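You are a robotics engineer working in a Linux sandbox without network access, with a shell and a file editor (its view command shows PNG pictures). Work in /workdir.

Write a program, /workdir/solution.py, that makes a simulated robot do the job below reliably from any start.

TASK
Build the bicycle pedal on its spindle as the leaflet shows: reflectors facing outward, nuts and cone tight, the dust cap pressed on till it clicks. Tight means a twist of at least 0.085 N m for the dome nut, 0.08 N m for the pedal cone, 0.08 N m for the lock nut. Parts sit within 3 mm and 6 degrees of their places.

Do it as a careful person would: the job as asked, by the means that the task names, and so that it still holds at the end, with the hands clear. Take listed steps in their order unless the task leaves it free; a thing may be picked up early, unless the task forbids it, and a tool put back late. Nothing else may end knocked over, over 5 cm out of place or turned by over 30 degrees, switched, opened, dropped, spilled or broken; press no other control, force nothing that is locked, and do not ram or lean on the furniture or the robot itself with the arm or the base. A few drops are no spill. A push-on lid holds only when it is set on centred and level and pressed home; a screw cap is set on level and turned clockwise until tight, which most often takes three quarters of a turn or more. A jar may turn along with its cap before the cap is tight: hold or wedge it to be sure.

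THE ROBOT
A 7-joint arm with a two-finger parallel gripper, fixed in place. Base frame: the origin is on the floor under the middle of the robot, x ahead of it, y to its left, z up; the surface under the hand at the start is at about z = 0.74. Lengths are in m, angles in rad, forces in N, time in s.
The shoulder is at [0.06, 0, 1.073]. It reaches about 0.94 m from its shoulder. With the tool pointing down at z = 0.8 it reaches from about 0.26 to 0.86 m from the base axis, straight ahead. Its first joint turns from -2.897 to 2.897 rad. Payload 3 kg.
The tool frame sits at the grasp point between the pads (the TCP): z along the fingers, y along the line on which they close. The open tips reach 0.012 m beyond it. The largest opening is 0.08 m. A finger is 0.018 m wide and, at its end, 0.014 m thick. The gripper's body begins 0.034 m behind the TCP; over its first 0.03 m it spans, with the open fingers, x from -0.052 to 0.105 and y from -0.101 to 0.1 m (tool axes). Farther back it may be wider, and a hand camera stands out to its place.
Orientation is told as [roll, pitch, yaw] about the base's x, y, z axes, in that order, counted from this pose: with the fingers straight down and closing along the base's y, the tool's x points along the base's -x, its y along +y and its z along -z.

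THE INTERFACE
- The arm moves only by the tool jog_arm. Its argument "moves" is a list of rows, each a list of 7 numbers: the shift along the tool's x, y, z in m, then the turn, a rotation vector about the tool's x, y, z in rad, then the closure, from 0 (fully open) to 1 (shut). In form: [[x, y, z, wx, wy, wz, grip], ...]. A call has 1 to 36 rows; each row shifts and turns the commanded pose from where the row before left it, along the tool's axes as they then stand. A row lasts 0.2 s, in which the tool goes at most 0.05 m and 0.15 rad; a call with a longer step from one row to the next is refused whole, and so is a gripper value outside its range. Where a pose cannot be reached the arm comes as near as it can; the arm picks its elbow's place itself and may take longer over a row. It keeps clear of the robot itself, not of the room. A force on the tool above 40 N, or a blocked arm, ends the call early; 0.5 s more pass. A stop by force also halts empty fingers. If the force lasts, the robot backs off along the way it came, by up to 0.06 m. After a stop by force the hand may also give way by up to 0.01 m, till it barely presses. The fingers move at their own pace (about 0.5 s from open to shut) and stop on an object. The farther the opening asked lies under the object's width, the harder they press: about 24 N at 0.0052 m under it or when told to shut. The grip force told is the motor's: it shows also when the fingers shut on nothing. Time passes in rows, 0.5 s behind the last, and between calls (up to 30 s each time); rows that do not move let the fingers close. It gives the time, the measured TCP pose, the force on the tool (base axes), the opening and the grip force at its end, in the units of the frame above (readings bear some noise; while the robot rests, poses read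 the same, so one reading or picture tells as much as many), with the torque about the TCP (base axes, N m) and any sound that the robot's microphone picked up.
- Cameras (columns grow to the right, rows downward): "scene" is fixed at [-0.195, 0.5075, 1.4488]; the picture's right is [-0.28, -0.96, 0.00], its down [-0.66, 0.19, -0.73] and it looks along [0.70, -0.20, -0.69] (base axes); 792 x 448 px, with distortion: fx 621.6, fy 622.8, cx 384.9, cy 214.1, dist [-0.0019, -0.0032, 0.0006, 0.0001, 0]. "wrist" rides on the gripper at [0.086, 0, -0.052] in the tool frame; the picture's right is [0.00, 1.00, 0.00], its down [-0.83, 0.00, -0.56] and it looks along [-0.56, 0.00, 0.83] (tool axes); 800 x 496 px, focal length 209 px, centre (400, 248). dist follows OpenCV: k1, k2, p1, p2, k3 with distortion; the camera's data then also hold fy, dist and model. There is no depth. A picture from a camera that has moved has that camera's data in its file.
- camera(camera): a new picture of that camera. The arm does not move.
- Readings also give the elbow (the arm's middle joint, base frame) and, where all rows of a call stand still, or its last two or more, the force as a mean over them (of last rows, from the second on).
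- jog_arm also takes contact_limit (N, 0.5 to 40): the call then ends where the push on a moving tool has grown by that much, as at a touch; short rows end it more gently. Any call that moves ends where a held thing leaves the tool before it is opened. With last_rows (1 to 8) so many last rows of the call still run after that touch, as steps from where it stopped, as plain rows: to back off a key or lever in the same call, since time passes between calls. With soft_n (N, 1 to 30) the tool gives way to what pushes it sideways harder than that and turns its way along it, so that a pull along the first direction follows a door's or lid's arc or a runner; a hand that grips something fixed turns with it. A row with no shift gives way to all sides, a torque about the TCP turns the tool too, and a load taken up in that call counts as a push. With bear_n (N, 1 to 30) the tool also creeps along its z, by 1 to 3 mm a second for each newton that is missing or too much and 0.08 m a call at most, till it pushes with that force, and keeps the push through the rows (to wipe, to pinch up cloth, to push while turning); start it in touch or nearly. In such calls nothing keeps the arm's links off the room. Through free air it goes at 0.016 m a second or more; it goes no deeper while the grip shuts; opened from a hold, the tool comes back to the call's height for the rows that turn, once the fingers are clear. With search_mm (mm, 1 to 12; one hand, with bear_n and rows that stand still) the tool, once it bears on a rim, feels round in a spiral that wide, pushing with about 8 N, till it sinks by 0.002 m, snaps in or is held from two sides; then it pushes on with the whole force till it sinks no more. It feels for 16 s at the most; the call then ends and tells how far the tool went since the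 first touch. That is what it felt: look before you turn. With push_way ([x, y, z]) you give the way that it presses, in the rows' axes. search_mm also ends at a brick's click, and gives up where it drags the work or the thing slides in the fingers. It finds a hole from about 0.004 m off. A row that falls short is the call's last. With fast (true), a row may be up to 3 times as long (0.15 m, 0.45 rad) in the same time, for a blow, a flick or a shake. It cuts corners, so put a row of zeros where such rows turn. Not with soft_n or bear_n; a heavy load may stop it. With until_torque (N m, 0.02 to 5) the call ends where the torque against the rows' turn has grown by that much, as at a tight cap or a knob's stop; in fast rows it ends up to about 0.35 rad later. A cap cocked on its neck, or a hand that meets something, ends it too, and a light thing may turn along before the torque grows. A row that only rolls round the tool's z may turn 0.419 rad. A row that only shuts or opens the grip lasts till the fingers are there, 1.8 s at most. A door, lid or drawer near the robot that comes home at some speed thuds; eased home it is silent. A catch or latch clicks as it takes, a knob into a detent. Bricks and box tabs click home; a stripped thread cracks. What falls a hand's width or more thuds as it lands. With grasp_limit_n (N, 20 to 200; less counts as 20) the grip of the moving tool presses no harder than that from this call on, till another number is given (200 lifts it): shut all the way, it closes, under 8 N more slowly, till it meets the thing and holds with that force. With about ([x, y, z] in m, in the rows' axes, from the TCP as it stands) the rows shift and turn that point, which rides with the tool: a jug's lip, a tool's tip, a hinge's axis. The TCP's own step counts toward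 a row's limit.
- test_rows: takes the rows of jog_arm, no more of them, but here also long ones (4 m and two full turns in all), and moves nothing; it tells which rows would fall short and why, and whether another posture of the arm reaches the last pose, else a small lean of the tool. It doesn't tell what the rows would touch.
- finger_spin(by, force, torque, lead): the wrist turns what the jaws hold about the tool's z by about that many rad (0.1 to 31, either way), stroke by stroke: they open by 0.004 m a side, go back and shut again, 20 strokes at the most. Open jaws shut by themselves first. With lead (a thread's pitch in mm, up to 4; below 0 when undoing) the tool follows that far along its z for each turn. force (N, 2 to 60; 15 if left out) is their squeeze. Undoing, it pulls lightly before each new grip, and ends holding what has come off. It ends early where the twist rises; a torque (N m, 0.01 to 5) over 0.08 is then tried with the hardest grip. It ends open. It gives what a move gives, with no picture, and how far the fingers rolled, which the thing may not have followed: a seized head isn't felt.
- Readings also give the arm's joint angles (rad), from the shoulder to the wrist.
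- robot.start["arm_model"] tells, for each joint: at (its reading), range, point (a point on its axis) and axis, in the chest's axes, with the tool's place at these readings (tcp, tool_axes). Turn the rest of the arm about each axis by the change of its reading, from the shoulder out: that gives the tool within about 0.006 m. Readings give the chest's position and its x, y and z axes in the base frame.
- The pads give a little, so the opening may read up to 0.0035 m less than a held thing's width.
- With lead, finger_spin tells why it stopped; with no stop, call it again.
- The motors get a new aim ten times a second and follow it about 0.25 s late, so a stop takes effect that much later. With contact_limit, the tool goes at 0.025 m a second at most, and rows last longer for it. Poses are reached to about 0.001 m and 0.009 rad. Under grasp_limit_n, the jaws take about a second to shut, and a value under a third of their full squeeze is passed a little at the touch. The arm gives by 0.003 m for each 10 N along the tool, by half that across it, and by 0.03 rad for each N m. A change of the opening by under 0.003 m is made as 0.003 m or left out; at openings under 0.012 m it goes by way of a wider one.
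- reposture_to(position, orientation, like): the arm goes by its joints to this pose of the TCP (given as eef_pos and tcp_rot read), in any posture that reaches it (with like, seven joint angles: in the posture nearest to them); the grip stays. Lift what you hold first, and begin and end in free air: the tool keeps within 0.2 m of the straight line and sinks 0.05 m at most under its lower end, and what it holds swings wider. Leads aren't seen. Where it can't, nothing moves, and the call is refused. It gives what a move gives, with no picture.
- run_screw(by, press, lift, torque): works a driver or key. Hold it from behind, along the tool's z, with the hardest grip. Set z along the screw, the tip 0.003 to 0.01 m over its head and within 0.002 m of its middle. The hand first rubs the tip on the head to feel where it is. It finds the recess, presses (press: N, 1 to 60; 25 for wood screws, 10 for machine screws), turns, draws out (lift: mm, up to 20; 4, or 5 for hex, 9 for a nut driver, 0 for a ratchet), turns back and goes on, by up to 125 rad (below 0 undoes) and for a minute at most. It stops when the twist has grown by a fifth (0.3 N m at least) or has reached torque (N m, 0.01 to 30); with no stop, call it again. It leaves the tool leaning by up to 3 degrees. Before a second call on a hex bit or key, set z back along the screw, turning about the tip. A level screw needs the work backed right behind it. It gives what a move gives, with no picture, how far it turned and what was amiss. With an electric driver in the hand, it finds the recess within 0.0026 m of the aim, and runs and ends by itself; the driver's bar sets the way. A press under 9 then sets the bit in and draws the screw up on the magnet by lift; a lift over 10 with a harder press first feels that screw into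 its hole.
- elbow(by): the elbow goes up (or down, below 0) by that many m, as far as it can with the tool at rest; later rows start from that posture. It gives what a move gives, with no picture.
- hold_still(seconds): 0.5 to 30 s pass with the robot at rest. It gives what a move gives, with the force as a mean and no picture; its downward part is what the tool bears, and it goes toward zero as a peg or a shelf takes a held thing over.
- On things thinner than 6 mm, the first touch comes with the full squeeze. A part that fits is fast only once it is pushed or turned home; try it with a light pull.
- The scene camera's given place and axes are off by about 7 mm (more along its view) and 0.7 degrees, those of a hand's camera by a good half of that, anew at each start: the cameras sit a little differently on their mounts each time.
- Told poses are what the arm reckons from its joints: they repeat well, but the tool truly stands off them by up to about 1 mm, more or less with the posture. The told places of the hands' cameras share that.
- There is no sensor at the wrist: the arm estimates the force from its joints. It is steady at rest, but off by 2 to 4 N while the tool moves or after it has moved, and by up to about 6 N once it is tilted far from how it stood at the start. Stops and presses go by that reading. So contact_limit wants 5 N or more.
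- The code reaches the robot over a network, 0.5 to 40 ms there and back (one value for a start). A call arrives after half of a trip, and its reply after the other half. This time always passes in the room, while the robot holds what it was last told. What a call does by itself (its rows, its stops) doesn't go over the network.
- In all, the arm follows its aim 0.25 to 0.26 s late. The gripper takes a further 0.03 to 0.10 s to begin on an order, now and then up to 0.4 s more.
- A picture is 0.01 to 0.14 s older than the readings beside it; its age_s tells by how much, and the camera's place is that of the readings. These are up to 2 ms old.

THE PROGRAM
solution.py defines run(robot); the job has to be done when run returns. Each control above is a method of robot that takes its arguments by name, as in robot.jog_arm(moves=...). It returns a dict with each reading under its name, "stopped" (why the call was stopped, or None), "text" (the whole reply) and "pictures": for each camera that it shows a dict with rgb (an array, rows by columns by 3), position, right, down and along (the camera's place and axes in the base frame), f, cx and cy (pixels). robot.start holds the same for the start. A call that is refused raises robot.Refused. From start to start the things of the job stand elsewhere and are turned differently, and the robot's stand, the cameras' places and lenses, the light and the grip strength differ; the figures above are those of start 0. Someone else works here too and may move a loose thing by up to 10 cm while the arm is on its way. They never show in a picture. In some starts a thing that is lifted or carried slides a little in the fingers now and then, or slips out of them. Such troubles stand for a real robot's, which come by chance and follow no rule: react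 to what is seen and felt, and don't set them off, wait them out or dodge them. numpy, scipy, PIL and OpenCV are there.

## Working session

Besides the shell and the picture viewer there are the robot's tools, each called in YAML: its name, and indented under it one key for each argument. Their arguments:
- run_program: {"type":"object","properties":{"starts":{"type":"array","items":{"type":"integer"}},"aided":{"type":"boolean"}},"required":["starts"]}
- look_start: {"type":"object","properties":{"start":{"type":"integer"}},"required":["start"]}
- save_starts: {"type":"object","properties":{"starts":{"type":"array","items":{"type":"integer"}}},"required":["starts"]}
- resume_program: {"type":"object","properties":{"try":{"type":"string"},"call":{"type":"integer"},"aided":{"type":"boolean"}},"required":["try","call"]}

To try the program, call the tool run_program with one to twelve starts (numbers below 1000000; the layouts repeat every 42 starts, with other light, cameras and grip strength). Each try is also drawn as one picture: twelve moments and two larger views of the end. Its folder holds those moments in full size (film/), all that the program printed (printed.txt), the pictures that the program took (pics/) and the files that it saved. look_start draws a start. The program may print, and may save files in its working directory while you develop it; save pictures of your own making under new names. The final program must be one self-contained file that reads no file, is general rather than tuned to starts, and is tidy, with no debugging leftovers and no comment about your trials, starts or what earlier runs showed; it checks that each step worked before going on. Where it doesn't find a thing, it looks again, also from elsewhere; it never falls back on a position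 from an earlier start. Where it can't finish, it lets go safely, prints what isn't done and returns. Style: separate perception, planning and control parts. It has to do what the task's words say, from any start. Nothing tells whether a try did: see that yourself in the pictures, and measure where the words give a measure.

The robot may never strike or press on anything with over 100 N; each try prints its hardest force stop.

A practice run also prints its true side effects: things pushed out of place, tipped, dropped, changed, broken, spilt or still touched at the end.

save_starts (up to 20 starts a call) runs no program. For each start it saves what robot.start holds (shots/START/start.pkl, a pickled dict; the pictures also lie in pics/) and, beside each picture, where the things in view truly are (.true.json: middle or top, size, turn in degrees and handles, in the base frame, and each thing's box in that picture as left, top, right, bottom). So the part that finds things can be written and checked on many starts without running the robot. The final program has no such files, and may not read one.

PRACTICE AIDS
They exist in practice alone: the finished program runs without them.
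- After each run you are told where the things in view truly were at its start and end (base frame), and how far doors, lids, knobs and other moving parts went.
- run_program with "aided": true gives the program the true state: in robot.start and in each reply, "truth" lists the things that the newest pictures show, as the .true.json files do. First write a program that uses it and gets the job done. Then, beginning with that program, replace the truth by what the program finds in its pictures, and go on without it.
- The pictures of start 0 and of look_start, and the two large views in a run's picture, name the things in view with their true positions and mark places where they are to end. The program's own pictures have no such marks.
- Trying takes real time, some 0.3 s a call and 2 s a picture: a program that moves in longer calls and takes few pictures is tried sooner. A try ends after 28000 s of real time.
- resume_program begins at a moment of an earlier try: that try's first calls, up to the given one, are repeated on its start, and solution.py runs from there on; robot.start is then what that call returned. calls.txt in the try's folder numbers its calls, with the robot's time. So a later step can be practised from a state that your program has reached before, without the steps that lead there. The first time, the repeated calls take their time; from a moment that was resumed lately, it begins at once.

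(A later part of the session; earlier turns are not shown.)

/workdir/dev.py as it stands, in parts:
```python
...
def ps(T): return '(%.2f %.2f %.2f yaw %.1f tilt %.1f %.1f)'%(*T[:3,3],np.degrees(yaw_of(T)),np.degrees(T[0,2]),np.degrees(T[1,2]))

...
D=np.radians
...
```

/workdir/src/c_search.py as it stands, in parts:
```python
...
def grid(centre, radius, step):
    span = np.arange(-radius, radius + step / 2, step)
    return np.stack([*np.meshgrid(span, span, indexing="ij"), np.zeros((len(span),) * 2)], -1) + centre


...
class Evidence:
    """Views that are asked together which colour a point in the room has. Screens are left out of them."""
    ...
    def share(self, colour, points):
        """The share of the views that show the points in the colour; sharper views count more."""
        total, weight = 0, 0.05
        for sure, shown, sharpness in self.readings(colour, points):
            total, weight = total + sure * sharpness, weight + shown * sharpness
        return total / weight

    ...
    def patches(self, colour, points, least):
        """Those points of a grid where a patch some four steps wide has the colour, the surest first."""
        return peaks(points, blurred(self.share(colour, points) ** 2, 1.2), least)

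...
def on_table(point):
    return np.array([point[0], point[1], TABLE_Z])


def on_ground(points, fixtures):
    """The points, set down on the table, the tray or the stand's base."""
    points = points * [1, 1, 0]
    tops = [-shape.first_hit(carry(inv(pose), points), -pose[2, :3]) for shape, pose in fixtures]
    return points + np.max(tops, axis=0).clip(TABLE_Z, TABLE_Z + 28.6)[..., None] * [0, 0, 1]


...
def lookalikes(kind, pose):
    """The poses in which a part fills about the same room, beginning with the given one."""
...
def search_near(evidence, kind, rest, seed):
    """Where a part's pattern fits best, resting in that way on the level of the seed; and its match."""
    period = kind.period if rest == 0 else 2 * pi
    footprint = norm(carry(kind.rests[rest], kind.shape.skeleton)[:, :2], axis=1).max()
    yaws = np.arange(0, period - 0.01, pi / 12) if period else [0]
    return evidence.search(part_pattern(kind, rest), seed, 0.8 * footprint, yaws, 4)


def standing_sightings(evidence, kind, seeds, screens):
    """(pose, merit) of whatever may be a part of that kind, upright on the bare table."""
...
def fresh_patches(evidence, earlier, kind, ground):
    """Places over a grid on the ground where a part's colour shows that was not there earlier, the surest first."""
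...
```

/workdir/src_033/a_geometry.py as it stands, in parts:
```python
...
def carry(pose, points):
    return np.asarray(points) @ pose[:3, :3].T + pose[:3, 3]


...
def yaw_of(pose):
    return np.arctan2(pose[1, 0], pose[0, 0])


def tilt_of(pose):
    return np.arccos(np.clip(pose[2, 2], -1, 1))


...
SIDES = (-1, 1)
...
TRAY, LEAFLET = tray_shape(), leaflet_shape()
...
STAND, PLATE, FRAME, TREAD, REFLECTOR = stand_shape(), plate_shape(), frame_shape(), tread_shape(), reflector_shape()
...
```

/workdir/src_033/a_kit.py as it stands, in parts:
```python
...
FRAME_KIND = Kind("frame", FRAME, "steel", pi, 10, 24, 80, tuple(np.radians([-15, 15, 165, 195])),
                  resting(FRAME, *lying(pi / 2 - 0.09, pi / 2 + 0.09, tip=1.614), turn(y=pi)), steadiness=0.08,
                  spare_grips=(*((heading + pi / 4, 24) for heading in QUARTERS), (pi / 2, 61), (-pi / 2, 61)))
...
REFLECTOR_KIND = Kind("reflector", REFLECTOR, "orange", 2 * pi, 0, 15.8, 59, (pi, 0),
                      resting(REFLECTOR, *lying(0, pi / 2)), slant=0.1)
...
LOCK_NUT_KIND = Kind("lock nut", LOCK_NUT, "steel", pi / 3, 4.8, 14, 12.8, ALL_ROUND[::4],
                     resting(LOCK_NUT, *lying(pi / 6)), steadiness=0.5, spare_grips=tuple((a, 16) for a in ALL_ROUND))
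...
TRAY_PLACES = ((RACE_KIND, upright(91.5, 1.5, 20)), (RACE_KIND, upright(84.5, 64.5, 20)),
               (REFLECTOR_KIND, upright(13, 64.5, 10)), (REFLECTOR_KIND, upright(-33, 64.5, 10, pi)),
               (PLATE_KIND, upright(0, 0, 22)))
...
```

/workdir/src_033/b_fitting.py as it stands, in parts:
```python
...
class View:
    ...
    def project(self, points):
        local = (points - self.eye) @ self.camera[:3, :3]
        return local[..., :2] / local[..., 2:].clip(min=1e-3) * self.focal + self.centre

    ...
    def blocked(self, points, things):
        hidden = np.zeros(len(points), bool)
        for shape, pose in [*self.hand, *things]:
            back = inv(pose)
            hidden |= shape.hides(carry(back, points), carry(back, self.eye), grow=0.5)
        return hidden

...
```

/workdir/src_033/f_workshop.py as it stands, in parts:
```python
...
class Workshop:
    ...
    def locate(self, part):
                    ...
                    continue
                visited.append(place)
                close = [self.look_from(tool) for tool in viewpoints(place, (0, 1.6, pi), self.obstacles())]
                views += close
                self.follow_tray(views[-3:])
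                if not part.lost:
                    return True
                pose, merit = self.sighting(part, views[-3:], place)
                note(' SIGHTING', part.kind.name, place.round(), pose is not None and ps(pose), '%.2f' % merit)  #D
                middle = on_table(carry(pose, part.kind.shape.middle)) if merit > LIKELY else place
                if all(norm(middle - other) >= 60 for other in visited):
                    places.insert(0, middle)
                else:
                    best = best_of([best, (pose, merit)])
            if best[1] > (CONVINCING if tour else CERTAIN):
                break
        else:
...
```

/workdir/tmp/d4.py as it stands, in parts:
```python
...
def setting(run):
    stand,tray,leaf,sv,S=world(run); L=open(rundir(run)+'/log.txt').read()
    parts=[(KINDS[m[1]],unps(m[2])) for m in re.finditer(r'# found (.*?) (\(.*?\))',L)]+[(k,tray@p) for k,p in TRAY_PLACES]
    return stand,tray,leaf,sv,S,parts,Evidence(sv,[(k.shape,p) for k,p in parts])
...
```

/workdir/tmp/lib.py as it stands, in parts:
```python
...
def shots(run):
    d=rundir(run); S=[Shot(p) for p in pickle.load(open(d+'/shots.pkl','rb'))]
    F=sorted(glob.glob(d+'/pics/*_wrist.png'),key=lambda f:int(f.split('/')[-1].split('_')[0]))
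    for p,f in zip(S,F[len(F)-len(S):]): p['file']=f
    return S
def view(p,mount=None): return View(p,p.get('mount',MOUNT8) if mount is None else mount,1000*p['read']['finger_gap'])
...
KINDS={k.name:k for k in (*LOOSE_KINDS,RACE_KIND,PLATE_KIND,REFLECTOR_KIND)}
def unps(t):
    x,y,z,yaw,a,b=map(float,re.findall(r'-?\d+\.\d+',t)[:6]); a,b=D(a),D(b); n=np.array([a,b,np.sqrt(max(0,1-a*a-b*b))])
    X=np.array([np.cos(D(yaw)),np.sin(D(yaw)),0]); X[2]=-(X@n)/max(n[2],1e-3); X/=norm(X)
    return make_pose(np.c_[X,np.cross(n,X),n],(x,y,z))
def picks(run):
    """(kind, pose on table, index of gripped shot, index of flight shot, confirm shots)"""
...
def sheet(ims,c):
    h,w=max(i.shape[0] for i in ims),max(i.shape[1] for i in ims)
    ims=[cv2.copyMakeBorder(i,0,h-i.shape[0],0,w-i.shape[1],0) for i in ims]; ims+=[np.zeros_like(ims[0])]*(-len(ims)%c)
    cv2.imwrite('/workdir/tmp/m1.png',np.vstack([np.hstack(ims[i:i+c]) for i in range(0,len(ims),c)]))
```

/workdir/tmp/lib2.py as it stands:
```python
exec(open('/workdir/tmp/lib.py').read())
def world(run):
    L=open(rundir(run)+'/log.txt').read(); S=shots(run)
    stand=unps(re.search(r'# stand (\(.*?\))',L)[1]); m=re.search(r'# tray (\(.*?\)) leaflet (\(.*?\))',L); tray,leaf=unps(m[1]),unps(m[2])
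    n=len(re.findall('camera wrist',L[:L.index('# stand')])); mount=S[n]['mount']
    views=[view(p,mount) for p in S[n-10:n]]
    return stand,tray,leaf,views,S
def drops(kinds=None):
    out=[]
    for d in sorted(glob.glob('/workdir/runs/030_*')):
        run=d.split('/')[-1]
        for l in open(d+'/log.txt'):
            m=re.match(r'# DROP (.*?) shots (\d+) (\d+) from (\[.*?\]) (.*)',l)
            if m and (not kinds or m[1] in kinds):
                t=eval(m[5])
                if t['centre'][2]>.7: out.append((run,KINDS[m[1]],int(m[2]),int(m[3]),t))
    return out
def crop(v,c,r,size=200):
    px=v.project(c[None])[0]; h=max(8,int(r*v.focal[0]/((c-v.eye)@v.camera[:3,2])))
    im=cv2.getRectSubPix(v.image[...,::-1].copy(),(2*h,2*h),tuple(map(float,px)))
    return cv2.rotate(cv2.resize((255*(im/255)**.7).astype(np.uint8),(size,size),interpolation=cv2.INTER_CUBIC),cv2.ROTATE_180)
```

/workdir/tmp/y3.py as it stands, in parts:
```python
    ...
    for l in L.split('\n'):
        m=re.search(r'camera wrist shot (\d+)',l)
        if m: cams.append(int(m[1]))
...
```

View /workdir/tmp/m1.png

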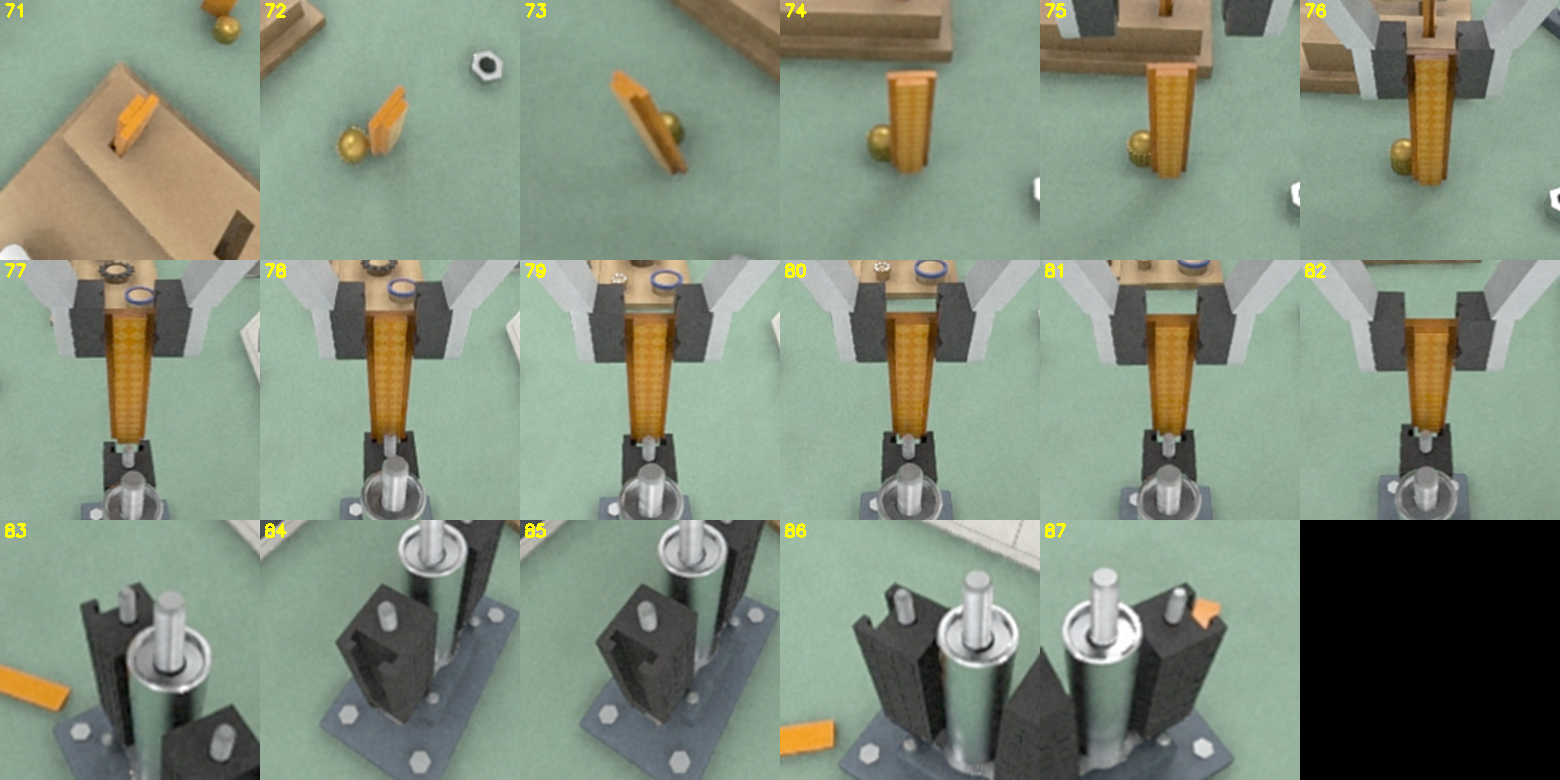

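```bash
cd /workdir; grep -h "orange" runs/03[1-3]_*/log.txt | cut -d']' -f1 | cut -d'[' -f2 | tr '\n' '|'; cat > tmp/r1.py <<'EOF'
exec(open('/workdir/tmp/lib2.py').read())
P=np.array([[[1.4,6.5*s,z],[4.8,2.5*s,z]] for s in SIDES for z in (10,17,24,31,38,45)]).reshape(-1,3)
out={True:[],False:[]}
for d in sorted(glob.glob('/workdir/runs/03[1-3]_*')):
    run=d.split('/')[-1]
    try: S=shots(run)
    except Exception: continue
    for k,pose,g,f,conf in picks(run):
        if k is not REFLECTOR_KIND or tilt_of(pose)>.1: continue
        t=min((t for t in S[g]['truth'] if 'refl' in t['name']),key=lambda t:norm(1000*np.array(t['centre'])[:2]-pose[:2,3]))
        if np.cos(D(t['yaw'])-yaw_of(pose))<0: pose=lookalikes(k,pose)[1]
        for i in conf[-2:]:
            v=view(S[i]); facing=carry(inv(pose),v.eye)[0]>0; q=pose if facing else lookalikes(k,pose)[1]
            px=v.project(carry(q,P)); ok=~v.blocked(carry(q,P),[(TRAY,world(run)[1])] if 0 else [])&(P[:,2]>18*(pose[2,3]>745)); ok=ok[::2]&ok[1::2]
            c=cv2.remap(v.image,px[None].astype(np.float32),None,cv2.INTER_LINEAR)[0].astype(float)+3
            con=((c[1::2]-c[::2])/(c[1::2]+c[::2]))[ok].mean(0); out[facing].append((con[:2].round(2),round(norm(px[0]-px[1]),1)))
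for f in out:
    a=np.array([o[0] for o in out[f]]); print('\nlens' if f else '\nback',len(a),'px',np.percentile([o[1] for o in out[f]],[0,50,100]),'red',np.percentile(a[:,0],[0,10,50,90,100]).round(2),'green',np.percentile(a[:,1],[0,10,50,90,100]).round(2))
EOF
python3 tmp/r1.py
```

```text
0.62 1.  |1.   0.94|0.47 1.  |1. 1.|0.53 1.  |1.   0.95|0.41 1.  |1.   0.98|0.6 1. |1. 1.|0.32 1.  |1.   0.84|0.52 1.  |1.   0.97|0.63 1.  |1.   0.85|0.49 1.  |1. 1.|0.56 1.  |1. 1.|0.63 1.  |1. 1.|0.55 1.  |0.58 1.  |0. 0.|0.   0.   0.48|1.   0.93|0.6 1. |1.   0.96|0.61 1.  |1.   0.95|0. 0.|0. 0. 0.|0. 0.|0. 0. 0.|0. 0.|0. 0. 0.|0. 0.|0. 0. 0.|0. 0.|0. 0. 0.|0. 0.|0. 0. 0.|0. 0.|0. 0. 0.|0.66 1.  |1.   0.99|
lens 38 px [5.8  6.35 7.5 ] red [0.13 0.17 0.2  0.24 0.27] green [0.22 0.25 0.29 0.34 0.36]

back 44 px [5.6 6.2 7. ] red [-0.04 -0.03 -0.02 -0.01  0.  ] green [-0.04 -0.04 -0.02 -0.01  0.01]
```

```bash
cd /workdir; grep -h "^# stand" runs/03[1-3]_*/log.txt | sed 's/.*cal //' | tr '\n' '|'; echo; grep "^# found\|^# stand\|^# tray" runs/033_start21/log.txt | cut -c1-100; cat > tmp/s5.py <<'EOF'
exec(open('/workdir/tmp/lib2.py').read())
stand,tray,leaf,views,S=world('033_start21'); scr=[(STAND,stand),(TRAY,tray),(LEAFLET,leaf)]+[(k.shape,tray@p) for k,p in TRAY_PLACES]
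ev=Evidence(views,scr); k=LOCK_NUT_KIND; c=np.array([535,390,744.])
seeds=ev.patches(k.colour,grid(on_table(stand[:3,3])+[0,0,5],520,3),0.1); print(len(seeds),[s.round() for s in seeds if norm(s-c)<30])
print('share',ev.share('steel',grid(c+[0,0,4],9,3)).round(1))
pose,m=search_near(ev,k,0,on_table(c)); print(ps(pose),m, list((ps(p),m) for p,m in standing_sightings(ev,k,[c],scr)))
sheet([crop(v,c,40,200) for v in views],5)
EOF
python3 tmp/s5.py
```

```text
0.69 [-2.9 -0.5 -2.8]|0.62 [ 3.2 -2.  -2.1]|0.67 [ -4.6   0.9 -11.3]|0.66 [ 2.5 -3.4 -1.7]|0.59 [ 0.5 -5.3  4.5]|0.62 [-1.7  0.8 -3.3]|0.71 [-1.1  0.  -4.8]|0.72 [-2.  -0.7  1.3]|0.59 [2.6 0.5 0.3]|0.73 [ 1.1 -0.5  4.9]|0.69 [-2.6 -0.6 -2.9]|0.66 [ -4.7   0.8 -11.4]|0.60 [ 0.6 -5.3  4.5]|0.68 [-1.2  3.7  2.2]|0.70 [ 2.8 -6.1  4.2]|0.65 [-1.4 -0.8 -5.3]|0.68 [-3.4  0.5 -3. ]|0.72 [-0.9 -4.7 -1.1]|0.36 [-4.3  2.7  2.8]|0.72 [-2.8  3.8 -9. ]|0.68 [ 2.  -3.7  8.9]|0.67 [ 1.2  6.1 -2.9]|
# stand (430.21 572.49 740.00 yaw 135.1 tilt -0.0 0.0) cal 0.65 [-1.4 -0.8 -5.3]
# tray (564.59 537.10 740.00 yaw -43.9 tilt 0.0 -0.0) leaflet (639.88 689.25 740.00 yaw -38.0 tilt 0
# found dome nut (476.73 342.94 740.00 yaw -0.0 tilt -0.0 -0.0) 1.65
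# found dome nut (375.41 551.33 740.00 yaw 0.0 tilt 0.0 0.0) 1.52
# found cone (342.56 434.53 740.00 yaw -0.0 tilt -0.0 -0.0) 1.36
# found dust cap (213.81 661.77 739.99 yaw -0.0 tilt -0.0 -0.0) 1.30
# found tread (242.32 771.65 739.97 yaw -119.9 tilt 0.0 -0.0) 1.29
# found frame (465.59 689.62 739.99 yaw 72.6 tilt -0.0 -0.0) 1.23
# found tread (498.88 431.54 739.96 yaw 168.1 tilt -0.0 0.0) 1.23
49 [array([531., 391., 745.])]
share [[0.  0.  0.  0.  0.  0.  0. ]
 [0.  0.  0.1 0.6 0.5 0.2 0. ]
 [0.  0.  0.6 0.3 0.3 0.6 0.1]
 [0.  0.2 0.5 0.  0.  0.5 0.3]
 [0.  0.  0.6 0.1 0.1 0.5 0.4]
 [0.  0.  0.5 0.6 0.6 0.5 0. ]
 [0.  0.  0.  0.  0.  0.  0. ]]
(536.33 391.07 740.00 yaw 13.1 tilt 0.0 0.0) 0.32444876 [('(535.91 391.73 739.99 yaw 15.6 tilt 0.0 -0.0)', np.float64(0.785733895254839))]
```

View /workdir/tmp/m1.png

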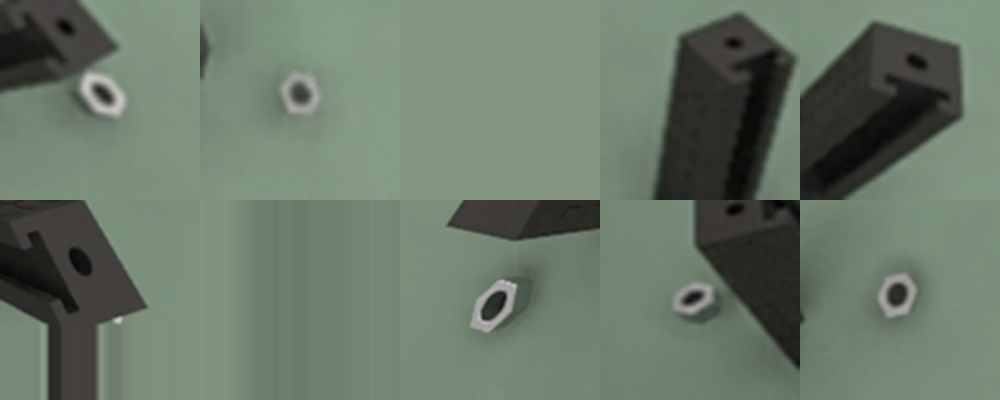

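```bash
cd /workdir; grep -v "  lead\| tray (" runs/033_start24/log.txt | sed -n '/INJECTED frame/,$p' | grep -B7 -m2 "does not reach" | cut -c1-230; echo; grep -v "  lead\| tray (" runs/033_start22/log.txt | grep -B6 -m2 "does not reach" | cut -c1-200
```

```text
150 r489 jog_arm {'moves': 29} t343 [ 354.3  435.5 1064.6] [0.002, 0.005, 1.229] F[-2.0, -1.3, -1.3] M[-0.03, -0.18, -0.16] g10.0/0 q0.72
151 camera wrist shot 53
152 r491 jog_arm {'moves': 10} t346 [ 109.3  523.5 1065.6] [0.0, 0.005, 1.23] F[-0.8, -2.3, -0.4] M[0.02, -0.12, 0.05] g10.0/0 q1.05
153 camera wrist shot 54
154 r495 jog_arm {'moves': 18} t352 [291.9 140.9 904.6] [-0.003, 0.002, 0.548] F[-1.0, -0.1, -0.6] M[-0.27, -0.02, 0.09] g10.0/0 q-1.10 {'out of reach, approached as far as the arm can': "row 17 (row 17: the arm would meet the rob
155 r496 jog_arm {'moves': 2} t352 [292.  140.9 904.6] [-0.003, 0.002, 0.548] F[-0.9, 0.0, -0.6] M[-0.27, -0.01, 0.09] g10.0/0 q-1.10 {'out of reach, approached as far as the arm can': "row 1 (row 1: the arm would meet the robot's
156 r496 jog_arm {'moves': 2} t353 [292.  140.9 904.6] [-0.003, 0.002, 0.548] F[-1.0, 0.0, -0.6] M[-0.28, -0.01, 0.07] g10.0/0 q-1.10 {'out of reach, approached as far as the arm can': "row 1 (row 1: the arm would meet the robot's
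# SETBACK the arm does not reach its goal [292. 141. 905.]
--
171 r540 jog_arm {'moves': 29} t400 [ 354.3  434.7 1064.7] [0.003, 0.002, 1.234] F[-1.0, -1.9, 0.0] M[-0.03, -0.25, -0.21] g10.0/0 q0.07
172 camera wrist shot 61
173 r542 jog_arm {'moves': 10} t402 [ 109.4  522.5 1065.5] [0.002, 0.002, 1.232] F[1.2, -2.4, 1.4] M[0.26, 0.01, 0.11] g10.0/0 q0.37
174 camera wrist shot 62
175 r546 jog_arm {'moves': 18} t408 [292.3 140.4 906. ] [0.004, 0.0, 0.546] F[0.4, -0.3, -0.4] M[-0.05, -0.01, 0.11] g10.0/0 q-1.10 {'out of reach, approached as far as the arm can': "row 17 (row 17: the arm would meet the robot's
176 r547 jog_arm {'moves': 2} t408 [292.3 140.3 906. ] [0.004, 0.0, 0.546] F[0.4, -0.2, -0.5] M[-0.03, -0.03, 0.13] g10.0/0 q-1.10 {'out of reach, approached as far as the arm can': "row 1 (row 1: the arm would meet the robot's bo
177 r547 jog_arm {'moves': 2} t409 [292.3 140.3 906. ] [0.004, 0.0, 0.546] F[0.4, -0.2, -0.5] M[-0.04, -0.01, 0.12] g10.0/0 q-1.10 {'out of reach, approached as far as the arm can': "row 1 (row 1: the arm would meet the robot's bo
# SETBACK the arm does not reach its goal [292. 140. 906.]

273 camera wrist shot 76
274 r646 jog_arm {'moves': 18} t505 [934.6  15.7 858. ] [0.002, -0.454, 0.014] F[-0.5, -0.5, 0.0] M[-0.11, -0.09, -0.03] g10.0/0 q0.29
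275 camera wrist shot 77
276 r647 jog_arm {'moves': 20} t507 [932.4  15.5 858.5] [-0.111, -0.348, 0.414] F[-1.9, -1.3, -0.9] M[-0.03, -0.16, 0.0] g10.0/0 q0.33 {'out of reach, approached as far as the arm can': 'row 6 (row 6:
277 r648 jog_arm {'moves': 14} t508 [930.6  15.8 858.3] [-0.141, -0.32, 0.51] F[-2.3, -1.6, -0.1] M[0.07, -0.18, 0.1] g10.0/0 q0.24 {'out of reach, approached as far as the arm can': 'row 2 (row 2: th
278 r648 jog_arm {'moves': 13} t509 [928.3  15.4 859. ] [-0.164, -0.291, 0.604] F[-1.2, -1.4, 0.1] M[0.08, -0.03, 0.05] g10.0/0 q0.25 {'out of reach, approached as far as the arm can': 'row 2 (row 2: 
# SETBACK the arm does not reach its goal [928.  16. 859.]
--
294 camera wrist shot 84
295 r706 jog_arm {'moves': 18} t564 [934.   16.  856.4] [0.002, -0.452, 0.017] F[-1.9, -2.0, -1.5] M[-0.05, -0.24, -0.03] g10.0/0 q0.26
296 camera wrist shot 85
297 r708 jog_arm {'moves': 20} t565 [932.6  15.8 857. ] [-0.114, -0.346, 0.417] F[-2.4, -1.2, -0.5] M[-0.04, -0.25, 0.01] g10.0/0 q0.32 {'out of reach, approached as far as the arm can': 'row 6 (row 6
298 r708 jog_arm {'moves': 14} t566 [929.6  16.  857.2] [-0.159, -0.306, 0.564] F[-1.5, -0.6, -1.5] M[-0.13, -0.24, -0.09] g10.0/0 q0.23 {'out of reach, approached as far as the arm can': 'row 3 (row 
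299 r709 jog_arm {'moves': 13} t567 [928.   15.7 858.1] [-0.185, -0.274, 0.658] F[-1.7, -2.3, -0.7] M[0.09, -0.18, -0.08] g10.0/0 q0.22 {'out of reach, approached as far as the arm can': 'row 2 (row 2
# SETBACK the arm does not reach its goal [928.  16. 858.]
```

```bash
cd /workdir; grep "^#" runs/033_start24/log.txt | sed -n '/INJECTED frame/,$p' | grep -v " tray (" | head -12 | cut -c1-130; grep -h "SIGHTING\|INJECTED" runs/033_start{19,20,22,25,26,28}/log.txt | sed 's/tilt//; s/# *//; s/SIGHTING/  S/; s/\.[0-9]* / /g' | cut -c1-100
```

```text
# INJECTED frame 1 [242. 340. 959.]
# SETBACK the part has left the fingers [242. 340. 959.]
#   lead frame 0 0 [ 50. 290. 780.] tilt 0 0.44 0.15
#   lead frame 0 0 [ 95. 285. 780.] tilt 0 0.36 0.07
#   lead frame 2 0 [134. 325. 754.] tilt 91 0.31 0.13
#   lead frame 3 0 [202. 281. 780.] tilt 180 0.31 0.12
#   lead frame 0 0.12 [ 82. 237. 760.] tilt 50 0.77 0.21
#   lead frame 0 0.12 [ 63. 247. 772.] tilt 50 0.77 0.24
#   lead frame 3 0.12 [173. 421. 813.] tilt 133 0.56 0.15
#   lead frame 3 0.12 [208. 244. 818.] tilt 75 0.52 0.09
#  SIGHTING frame [242. 341. 740.] (62.76 277.29 746.17 yaw -175.8 tilt 0.1 -43.7) 0.88
#   elbow 65 -> 31 [ 0.7 -0.2  0.7]
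  S dust cap [223 792 740.] (275 767 740 yaw -0  0 -0.0) 1.33
  S lock nut [324 678 740.] (302 727 756 yaw 83  52 -20.4) 0.61
  S lock nut [306 417 740.] (348 276 756 yaw 144  33 46.5) 0.74
  S lock nut [350 280 740.] (358 415 747 yaw -170  25 5.6) 0.81
  S lock nut [228 435 740.] (359 417 743 yaw 176  45 11.3) 0.99
  S lock nut [ 204 1158  740.] (146 1144 747 yaw 104  56 9.3) 0.99
INJECTED reflector 2 [ 89 729 944.]
  S reflector [ 89 730 740.] (102 713 745 yaw -170  34 -46.0) 1.49
INJECTED dome nut 7 [239 687 934.]
  S dome nut [239 687 740.] (193 642 746 yaw 62  30 48.7) 1.71
  S lock nut [ 93 717 740.] (92 716 739 yaw 57  0 -0.0) 1.65
INJECTED lower ball race 0 [505  92 863.]
  S ball race [504  91 740.] (504 91 759 yaw -114  0 -0.0) 1.51
INJECTED frame 0 [458 453 923.]
  S frame [459 453 740.] (451 459 754 yaw -125  -46 33.2) 1.20
INJECTED reflector 10 [676 209 969.]
  S reflector [677 210 740.] (696 153 739 yaw 158  0 -0.1) 1.30
  S dome nut [838  96 740.] (846 193 740 yaw 0  -0 -0.0) 1.52
  S dome nut [846 194 740.] (846 193 740 yaw 0  -0 -0.0) 1.59
INJECTED dome nut 5 [681 166 934.]
  S dome nut [681 166 740.] (717 87 740 yaw -0  -0 0.0) 1.57
  S dome nut [718  87 740.] (718 86 740 yaw -0  0 -0.0) 1.65
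INJECTED lower ball race 0 [ 424 -610  864.]
  S ball race [ 424 -611  740.] (424 -610 759 yaw -138  -0 -0.0) 1.52
INJECTED frame 0 [ 657 -129  922.]
  S frame [ 656 -129  740.] (656 -127 739 yaw 118  0 -0.0) 1.25
INJECTED reflector 10 [ 563 -523  968.]
  S reflector [ 563 -523  740.] (514 -539 792 yaw 148  25 -42.1) 0.90
  S reflector [ 563 -523  740.] (533 -559 792 yaw -65  -29 12.0) 0.85
  S reflector [ 563 -523  740.] (512 -532 795 yaw 150  22 -44.0) 0.97
  S reflector [991  17 740.] (525 -605 749 yaw -138  -0 -0.0) 0.00
  S reflector [ 512 -532  740.] (504 -532 792 yaw 135  32 -42.6) 1.06
  S reflector [ 1.009e+03 -1.000e+00  7.400e+02] (1021 -45 742 yaw 32  -39 40.8) 0.26
  S reflector [710 -92 740.] (710 -92 744 yaw -69  4 57.1) 1.32
  S reflector [735 -44 740.] (763 -3 744 yaw -167  -33 -46.5) 1.18
  S reflector [726 -56 740.] (723 -59 741 yaw 152  -35 -45.3) 1.33
INJECTED dome nut 5 [ 508 -444  934.]
  S dome nut [ 508 -444  740.] (483 -455 740 yaw 0  -0 -0.0) 1.62
INJECTED reflector 1 [487 609 934.]
  S reflector [486 610 740.] (486 609 749 yaw 140  -0 -0.0) 1.85
INJECTED dome nut 5 [246 586 935.]
  S dome nut [247 586 740.] (189 544 740 yaw 0  0 0.0) 1.65
  S dome nut [190 545 740.] (189 544 740 yaw -0  -0 -0.0) 1.62
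  S ball race [483 561 740.] (550 499 749 yaw 0  0 -0.0) 0.94
  S ball race [550 499 740.] (550 499 749 yaw 0  -0 0.0) 1.05
  S ball race [390 229 740.] (575 524 759 yaw -39  0 -0.0) 0.52
  S ball race [ -42 1072  740.] (575 524 759 yaw -39  0 -0.0) 0.52
  S dome nut [292 667 740.] (297 661 740 yaw 0  0 -0.0) 1.63
INJECTED frame 0 [262 519 922.]
  S frame [263 519 740.] (262 519 739 yaw 2  0 -0.0) 1.24
INJECTED reflector 5 [405 548 969.]
  S dome nut [837 260 740.] (836 259 740 yaw -0  0 -0.0) 1.62
INJECTED lower ball race 4 [789   6 930.]
  S ball race [789   5 740.] (805 -66 759 yaw -81  0 -0.0) 1.30
  S ball race [806 -67 740.] (806 -66 759 yaw -81  0 -0.0) 1.45
INJECTED frame 2 [621   6 999.]
  S frame [621   7 740.] (618 6 739 yaw 80  0 -0.0) 1.24
  S dome nut [688 139 740.] (678 136 740 yaw 0  -0 -0.0) 1.62
```

```bash
cd /workdir; python3 - <<'EOF'
exec(open('/workdir/tmp/lib2.py').read())
run='033_start24'; stand,tray,leaf,sv,S=world(run); L=open('runs/'+run+'/log.txt').read(); i=L.index('SIGHTING frame'); n=int(re.findall(r'shot (\d+)',L[:i])[-1])
parts=[(KINDS[m[1]].shape,unps(m[2])) for m in re.finditer(r'# found (.*?) (\(.*?\))',L)]+[(k.shape,tray@p) for k,p in TRAY_PLACES]
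bg=Evidence(sv,parts); vs=[view(S[k]) for k in (n-2,n-1,n)]
ev=Evidence(vs,[(LEAFLET,leaf)]+[p for p in parts if p[0] is not FRAME]); g=on_ground(grid(np.array([242,341,740.]),130,3),[(STAND,stand),(TRAY,tray)])
seeds=fresh_patches(ev,bg,FRAME_KIND,g); print(seeds[:16,:2].round().tolist())
ims=[]
for v in vs:
    im=v.image[...,::-1].copy()
    for j,q in enumerate(v.project(seeds[:12])): cv2.putText(im,str(j),tuple(map(int,q)),0,.5,(0,0,255),2)
    ims.append(cv2.resize(im,None,fx=.65,fy=.65))
sheet(ims,3)
EOF
```

```text
[[256.0, 367.0], [157.0, 298.0], [241.0, 310.0], [112.0, 343.0], [187.0, 376.0]]
```

View /workdir/tmp/m1.png

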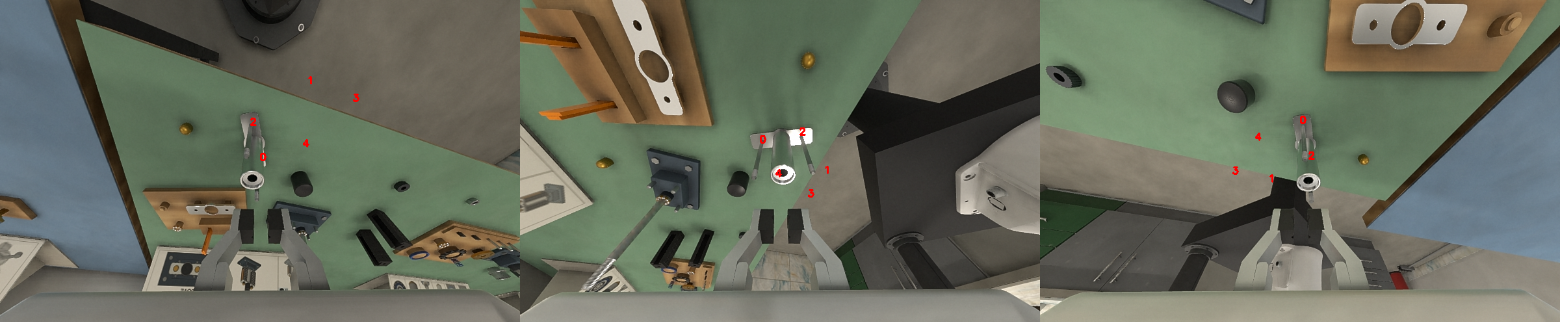

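```bash
cd /workdir; grep -v "  lead\| tray (" runs/033_start26/log.txt | sed -n '/INJECTED reflector/,$p' | head -34 | cut -c1-190 | grep -v camera; grep "^# tray\|^# stand" runs/033_start26/log.txt
```

```text
# INJECTED reflector 5 [405. 548. 969.]
# SETBACK the part has left the fingers [405. 548. 969.]
198 r543 jog_arm {'moves': 1} t395 [404.6 547.8 968.5] [0.002, -0.011, 2.393] F[1.3, -0.6, -1.7] M[-0.05, 0.17, 0.05] g10.0/0 q0.17
199 r543 jog_arm {'moves': 3} t396 [404.5 547.9 988.6] [0.002, -0.011, 2.393] F[1.0, -0.1, -2.7] M[-0.07, 0.12, 0.03] g10.0/0 q0.18
200 r544 jog_arm {'moves': 8} t398 [379.9 540.4 911.7] [0.002, 0.003, 2.876] F[0.7, -0.6, -0.5] M[-0.07, -0.02, 0.02] g10.0/0 q0.25
202 r547 jog_arm {'moves': 22} t403 [408.9 540.4 912. ] [0.0, -0.002, 0.262] F[-0.8, -0.3, -1.1] M[-0.02, -0.08, 0.15] g10.0/0 q-0.20
#  frame (-0.25 0.07 38.79 yaw 2.0 tilt -0.1 0.0)
#   edges 0.78 0.78 [0.93 0.99]
#  seen tread (-0.32 -0.39 -0.32 yaw 0.3 tilt 0.1 -0.2) 0.89
#   edges 0.69 0.69 [0.96 0.95]
#  seen tread (0.26 0.51 -0.17 yaw -6.1 tilt -0.1 -0.0) 0.84
#   orange [0. 0.] [0. 0. 0. 0. 0. 0. 0.]
#  seen reflector (0.00 -0.00 0.00 yaw -0.0 tilt -0.0 -0.0) 0.00
204 r557 jog_arm {'moves': 4} t410 [408.8 540.4 912. ] [0.0, -0.002, 0.262] F[-0.9, -0.3, -1.3] M[-0.05, -0.11, 0.13] g10.0/0 q-0.20
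206 r559 jog_arm {'moves': 15} t414 [391.  550.9 911.9] [0.002, 0.004, 1.836] F[2.4, -1.1, -1.3] M[0.15, 0.21, 0.1] g10.0/0 q0.07
208 r562 jog_arm {'moves': 18} t418 [384.4 525.  911.9] [0.003, 0.0, -2.356] F[0.7, 0.0, -1.1] M[-0.06, -0.01, 0.05] g10.0/0 q0.42
#  frame (-0.19 0.04 38.70 yaw 1.7 tilt -0.1 -0.0)
#   edges 0.76 0.76 [0.97 0.92 0.96]
#  seen tread (-0.22 -0.43 -0.26 yaw 0.8 tilt 0.1 0.0) 0.88
#   edges 0.68 0.68 [0.9  0.96 0.95]
#  seen tread (0.24 0.66 -0.23 yaw -5.7 tilt -0.0 0.0) 0.84
#   orange [0. 0. 0.] [0. 0. 0. 0. 0. 0. 0.]
#  seen reflector (-0.00 0.00 -0.00 yaw 0.0 tilt 0.0 0.0) 0.00
210 r578 jog_arm {'moves': 24} t431 [404.3 547.9 930.1] [0.0, -0.002, 1.01] F[0.2, 1.1, -3.0] M[-0.14, -0.09, 0.1] g10.0/0 q-0.04
212 r581 jog_arm {'moves': 17} t435 [395.  531.6 894.1] [-0.148, 0.005, 2.611] F[0.8, 2.7, -1.1] M[-0.27, -0.18, 0.06] g10.3/1 q0.19 {'stops so far': '1, the hardest at 40 N', 'stopped in ro
# SETBACK the arm was stopped: stopped in row 17: the force on the tool passed its limit at 40 N (the readings are from after the stop); the commanded pose is now the measured one [395. 532.
213 r582 jog_arm {'moves': 3} t436 [395.2 531.4 914. ] [-0.148, 0.005, 2.609] F[1.5, -0.8, -1.9] M[0.08, 0.07, -0.05] g10.0/0 q0.20 {'stops so far': '1, the hardest at 40 N'}
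214 r583 jog_arm {'moves': 6} t438 [379.9 540.6 911.7] [-0.002, 0.005, 2.877] F[0.9, -0.6, -0.7] M[0.14, -0.06, 0.04] g10.0/0 q0.26 {'stops so far': '1, the hardest at 40 N'}
# stand (395.06 536.41 740.00 yaw 135.0 tilt 0.0 -0.0) cal 0.68 [ 2.  -3.7  8.9]
# tray (501.42 433.87 739.99 yaw -38.5 tilt 0.0 -0.0) leaflet (470.38 722.00 740.00 yaw -34.6 tilt 0.0 -0.0)
```

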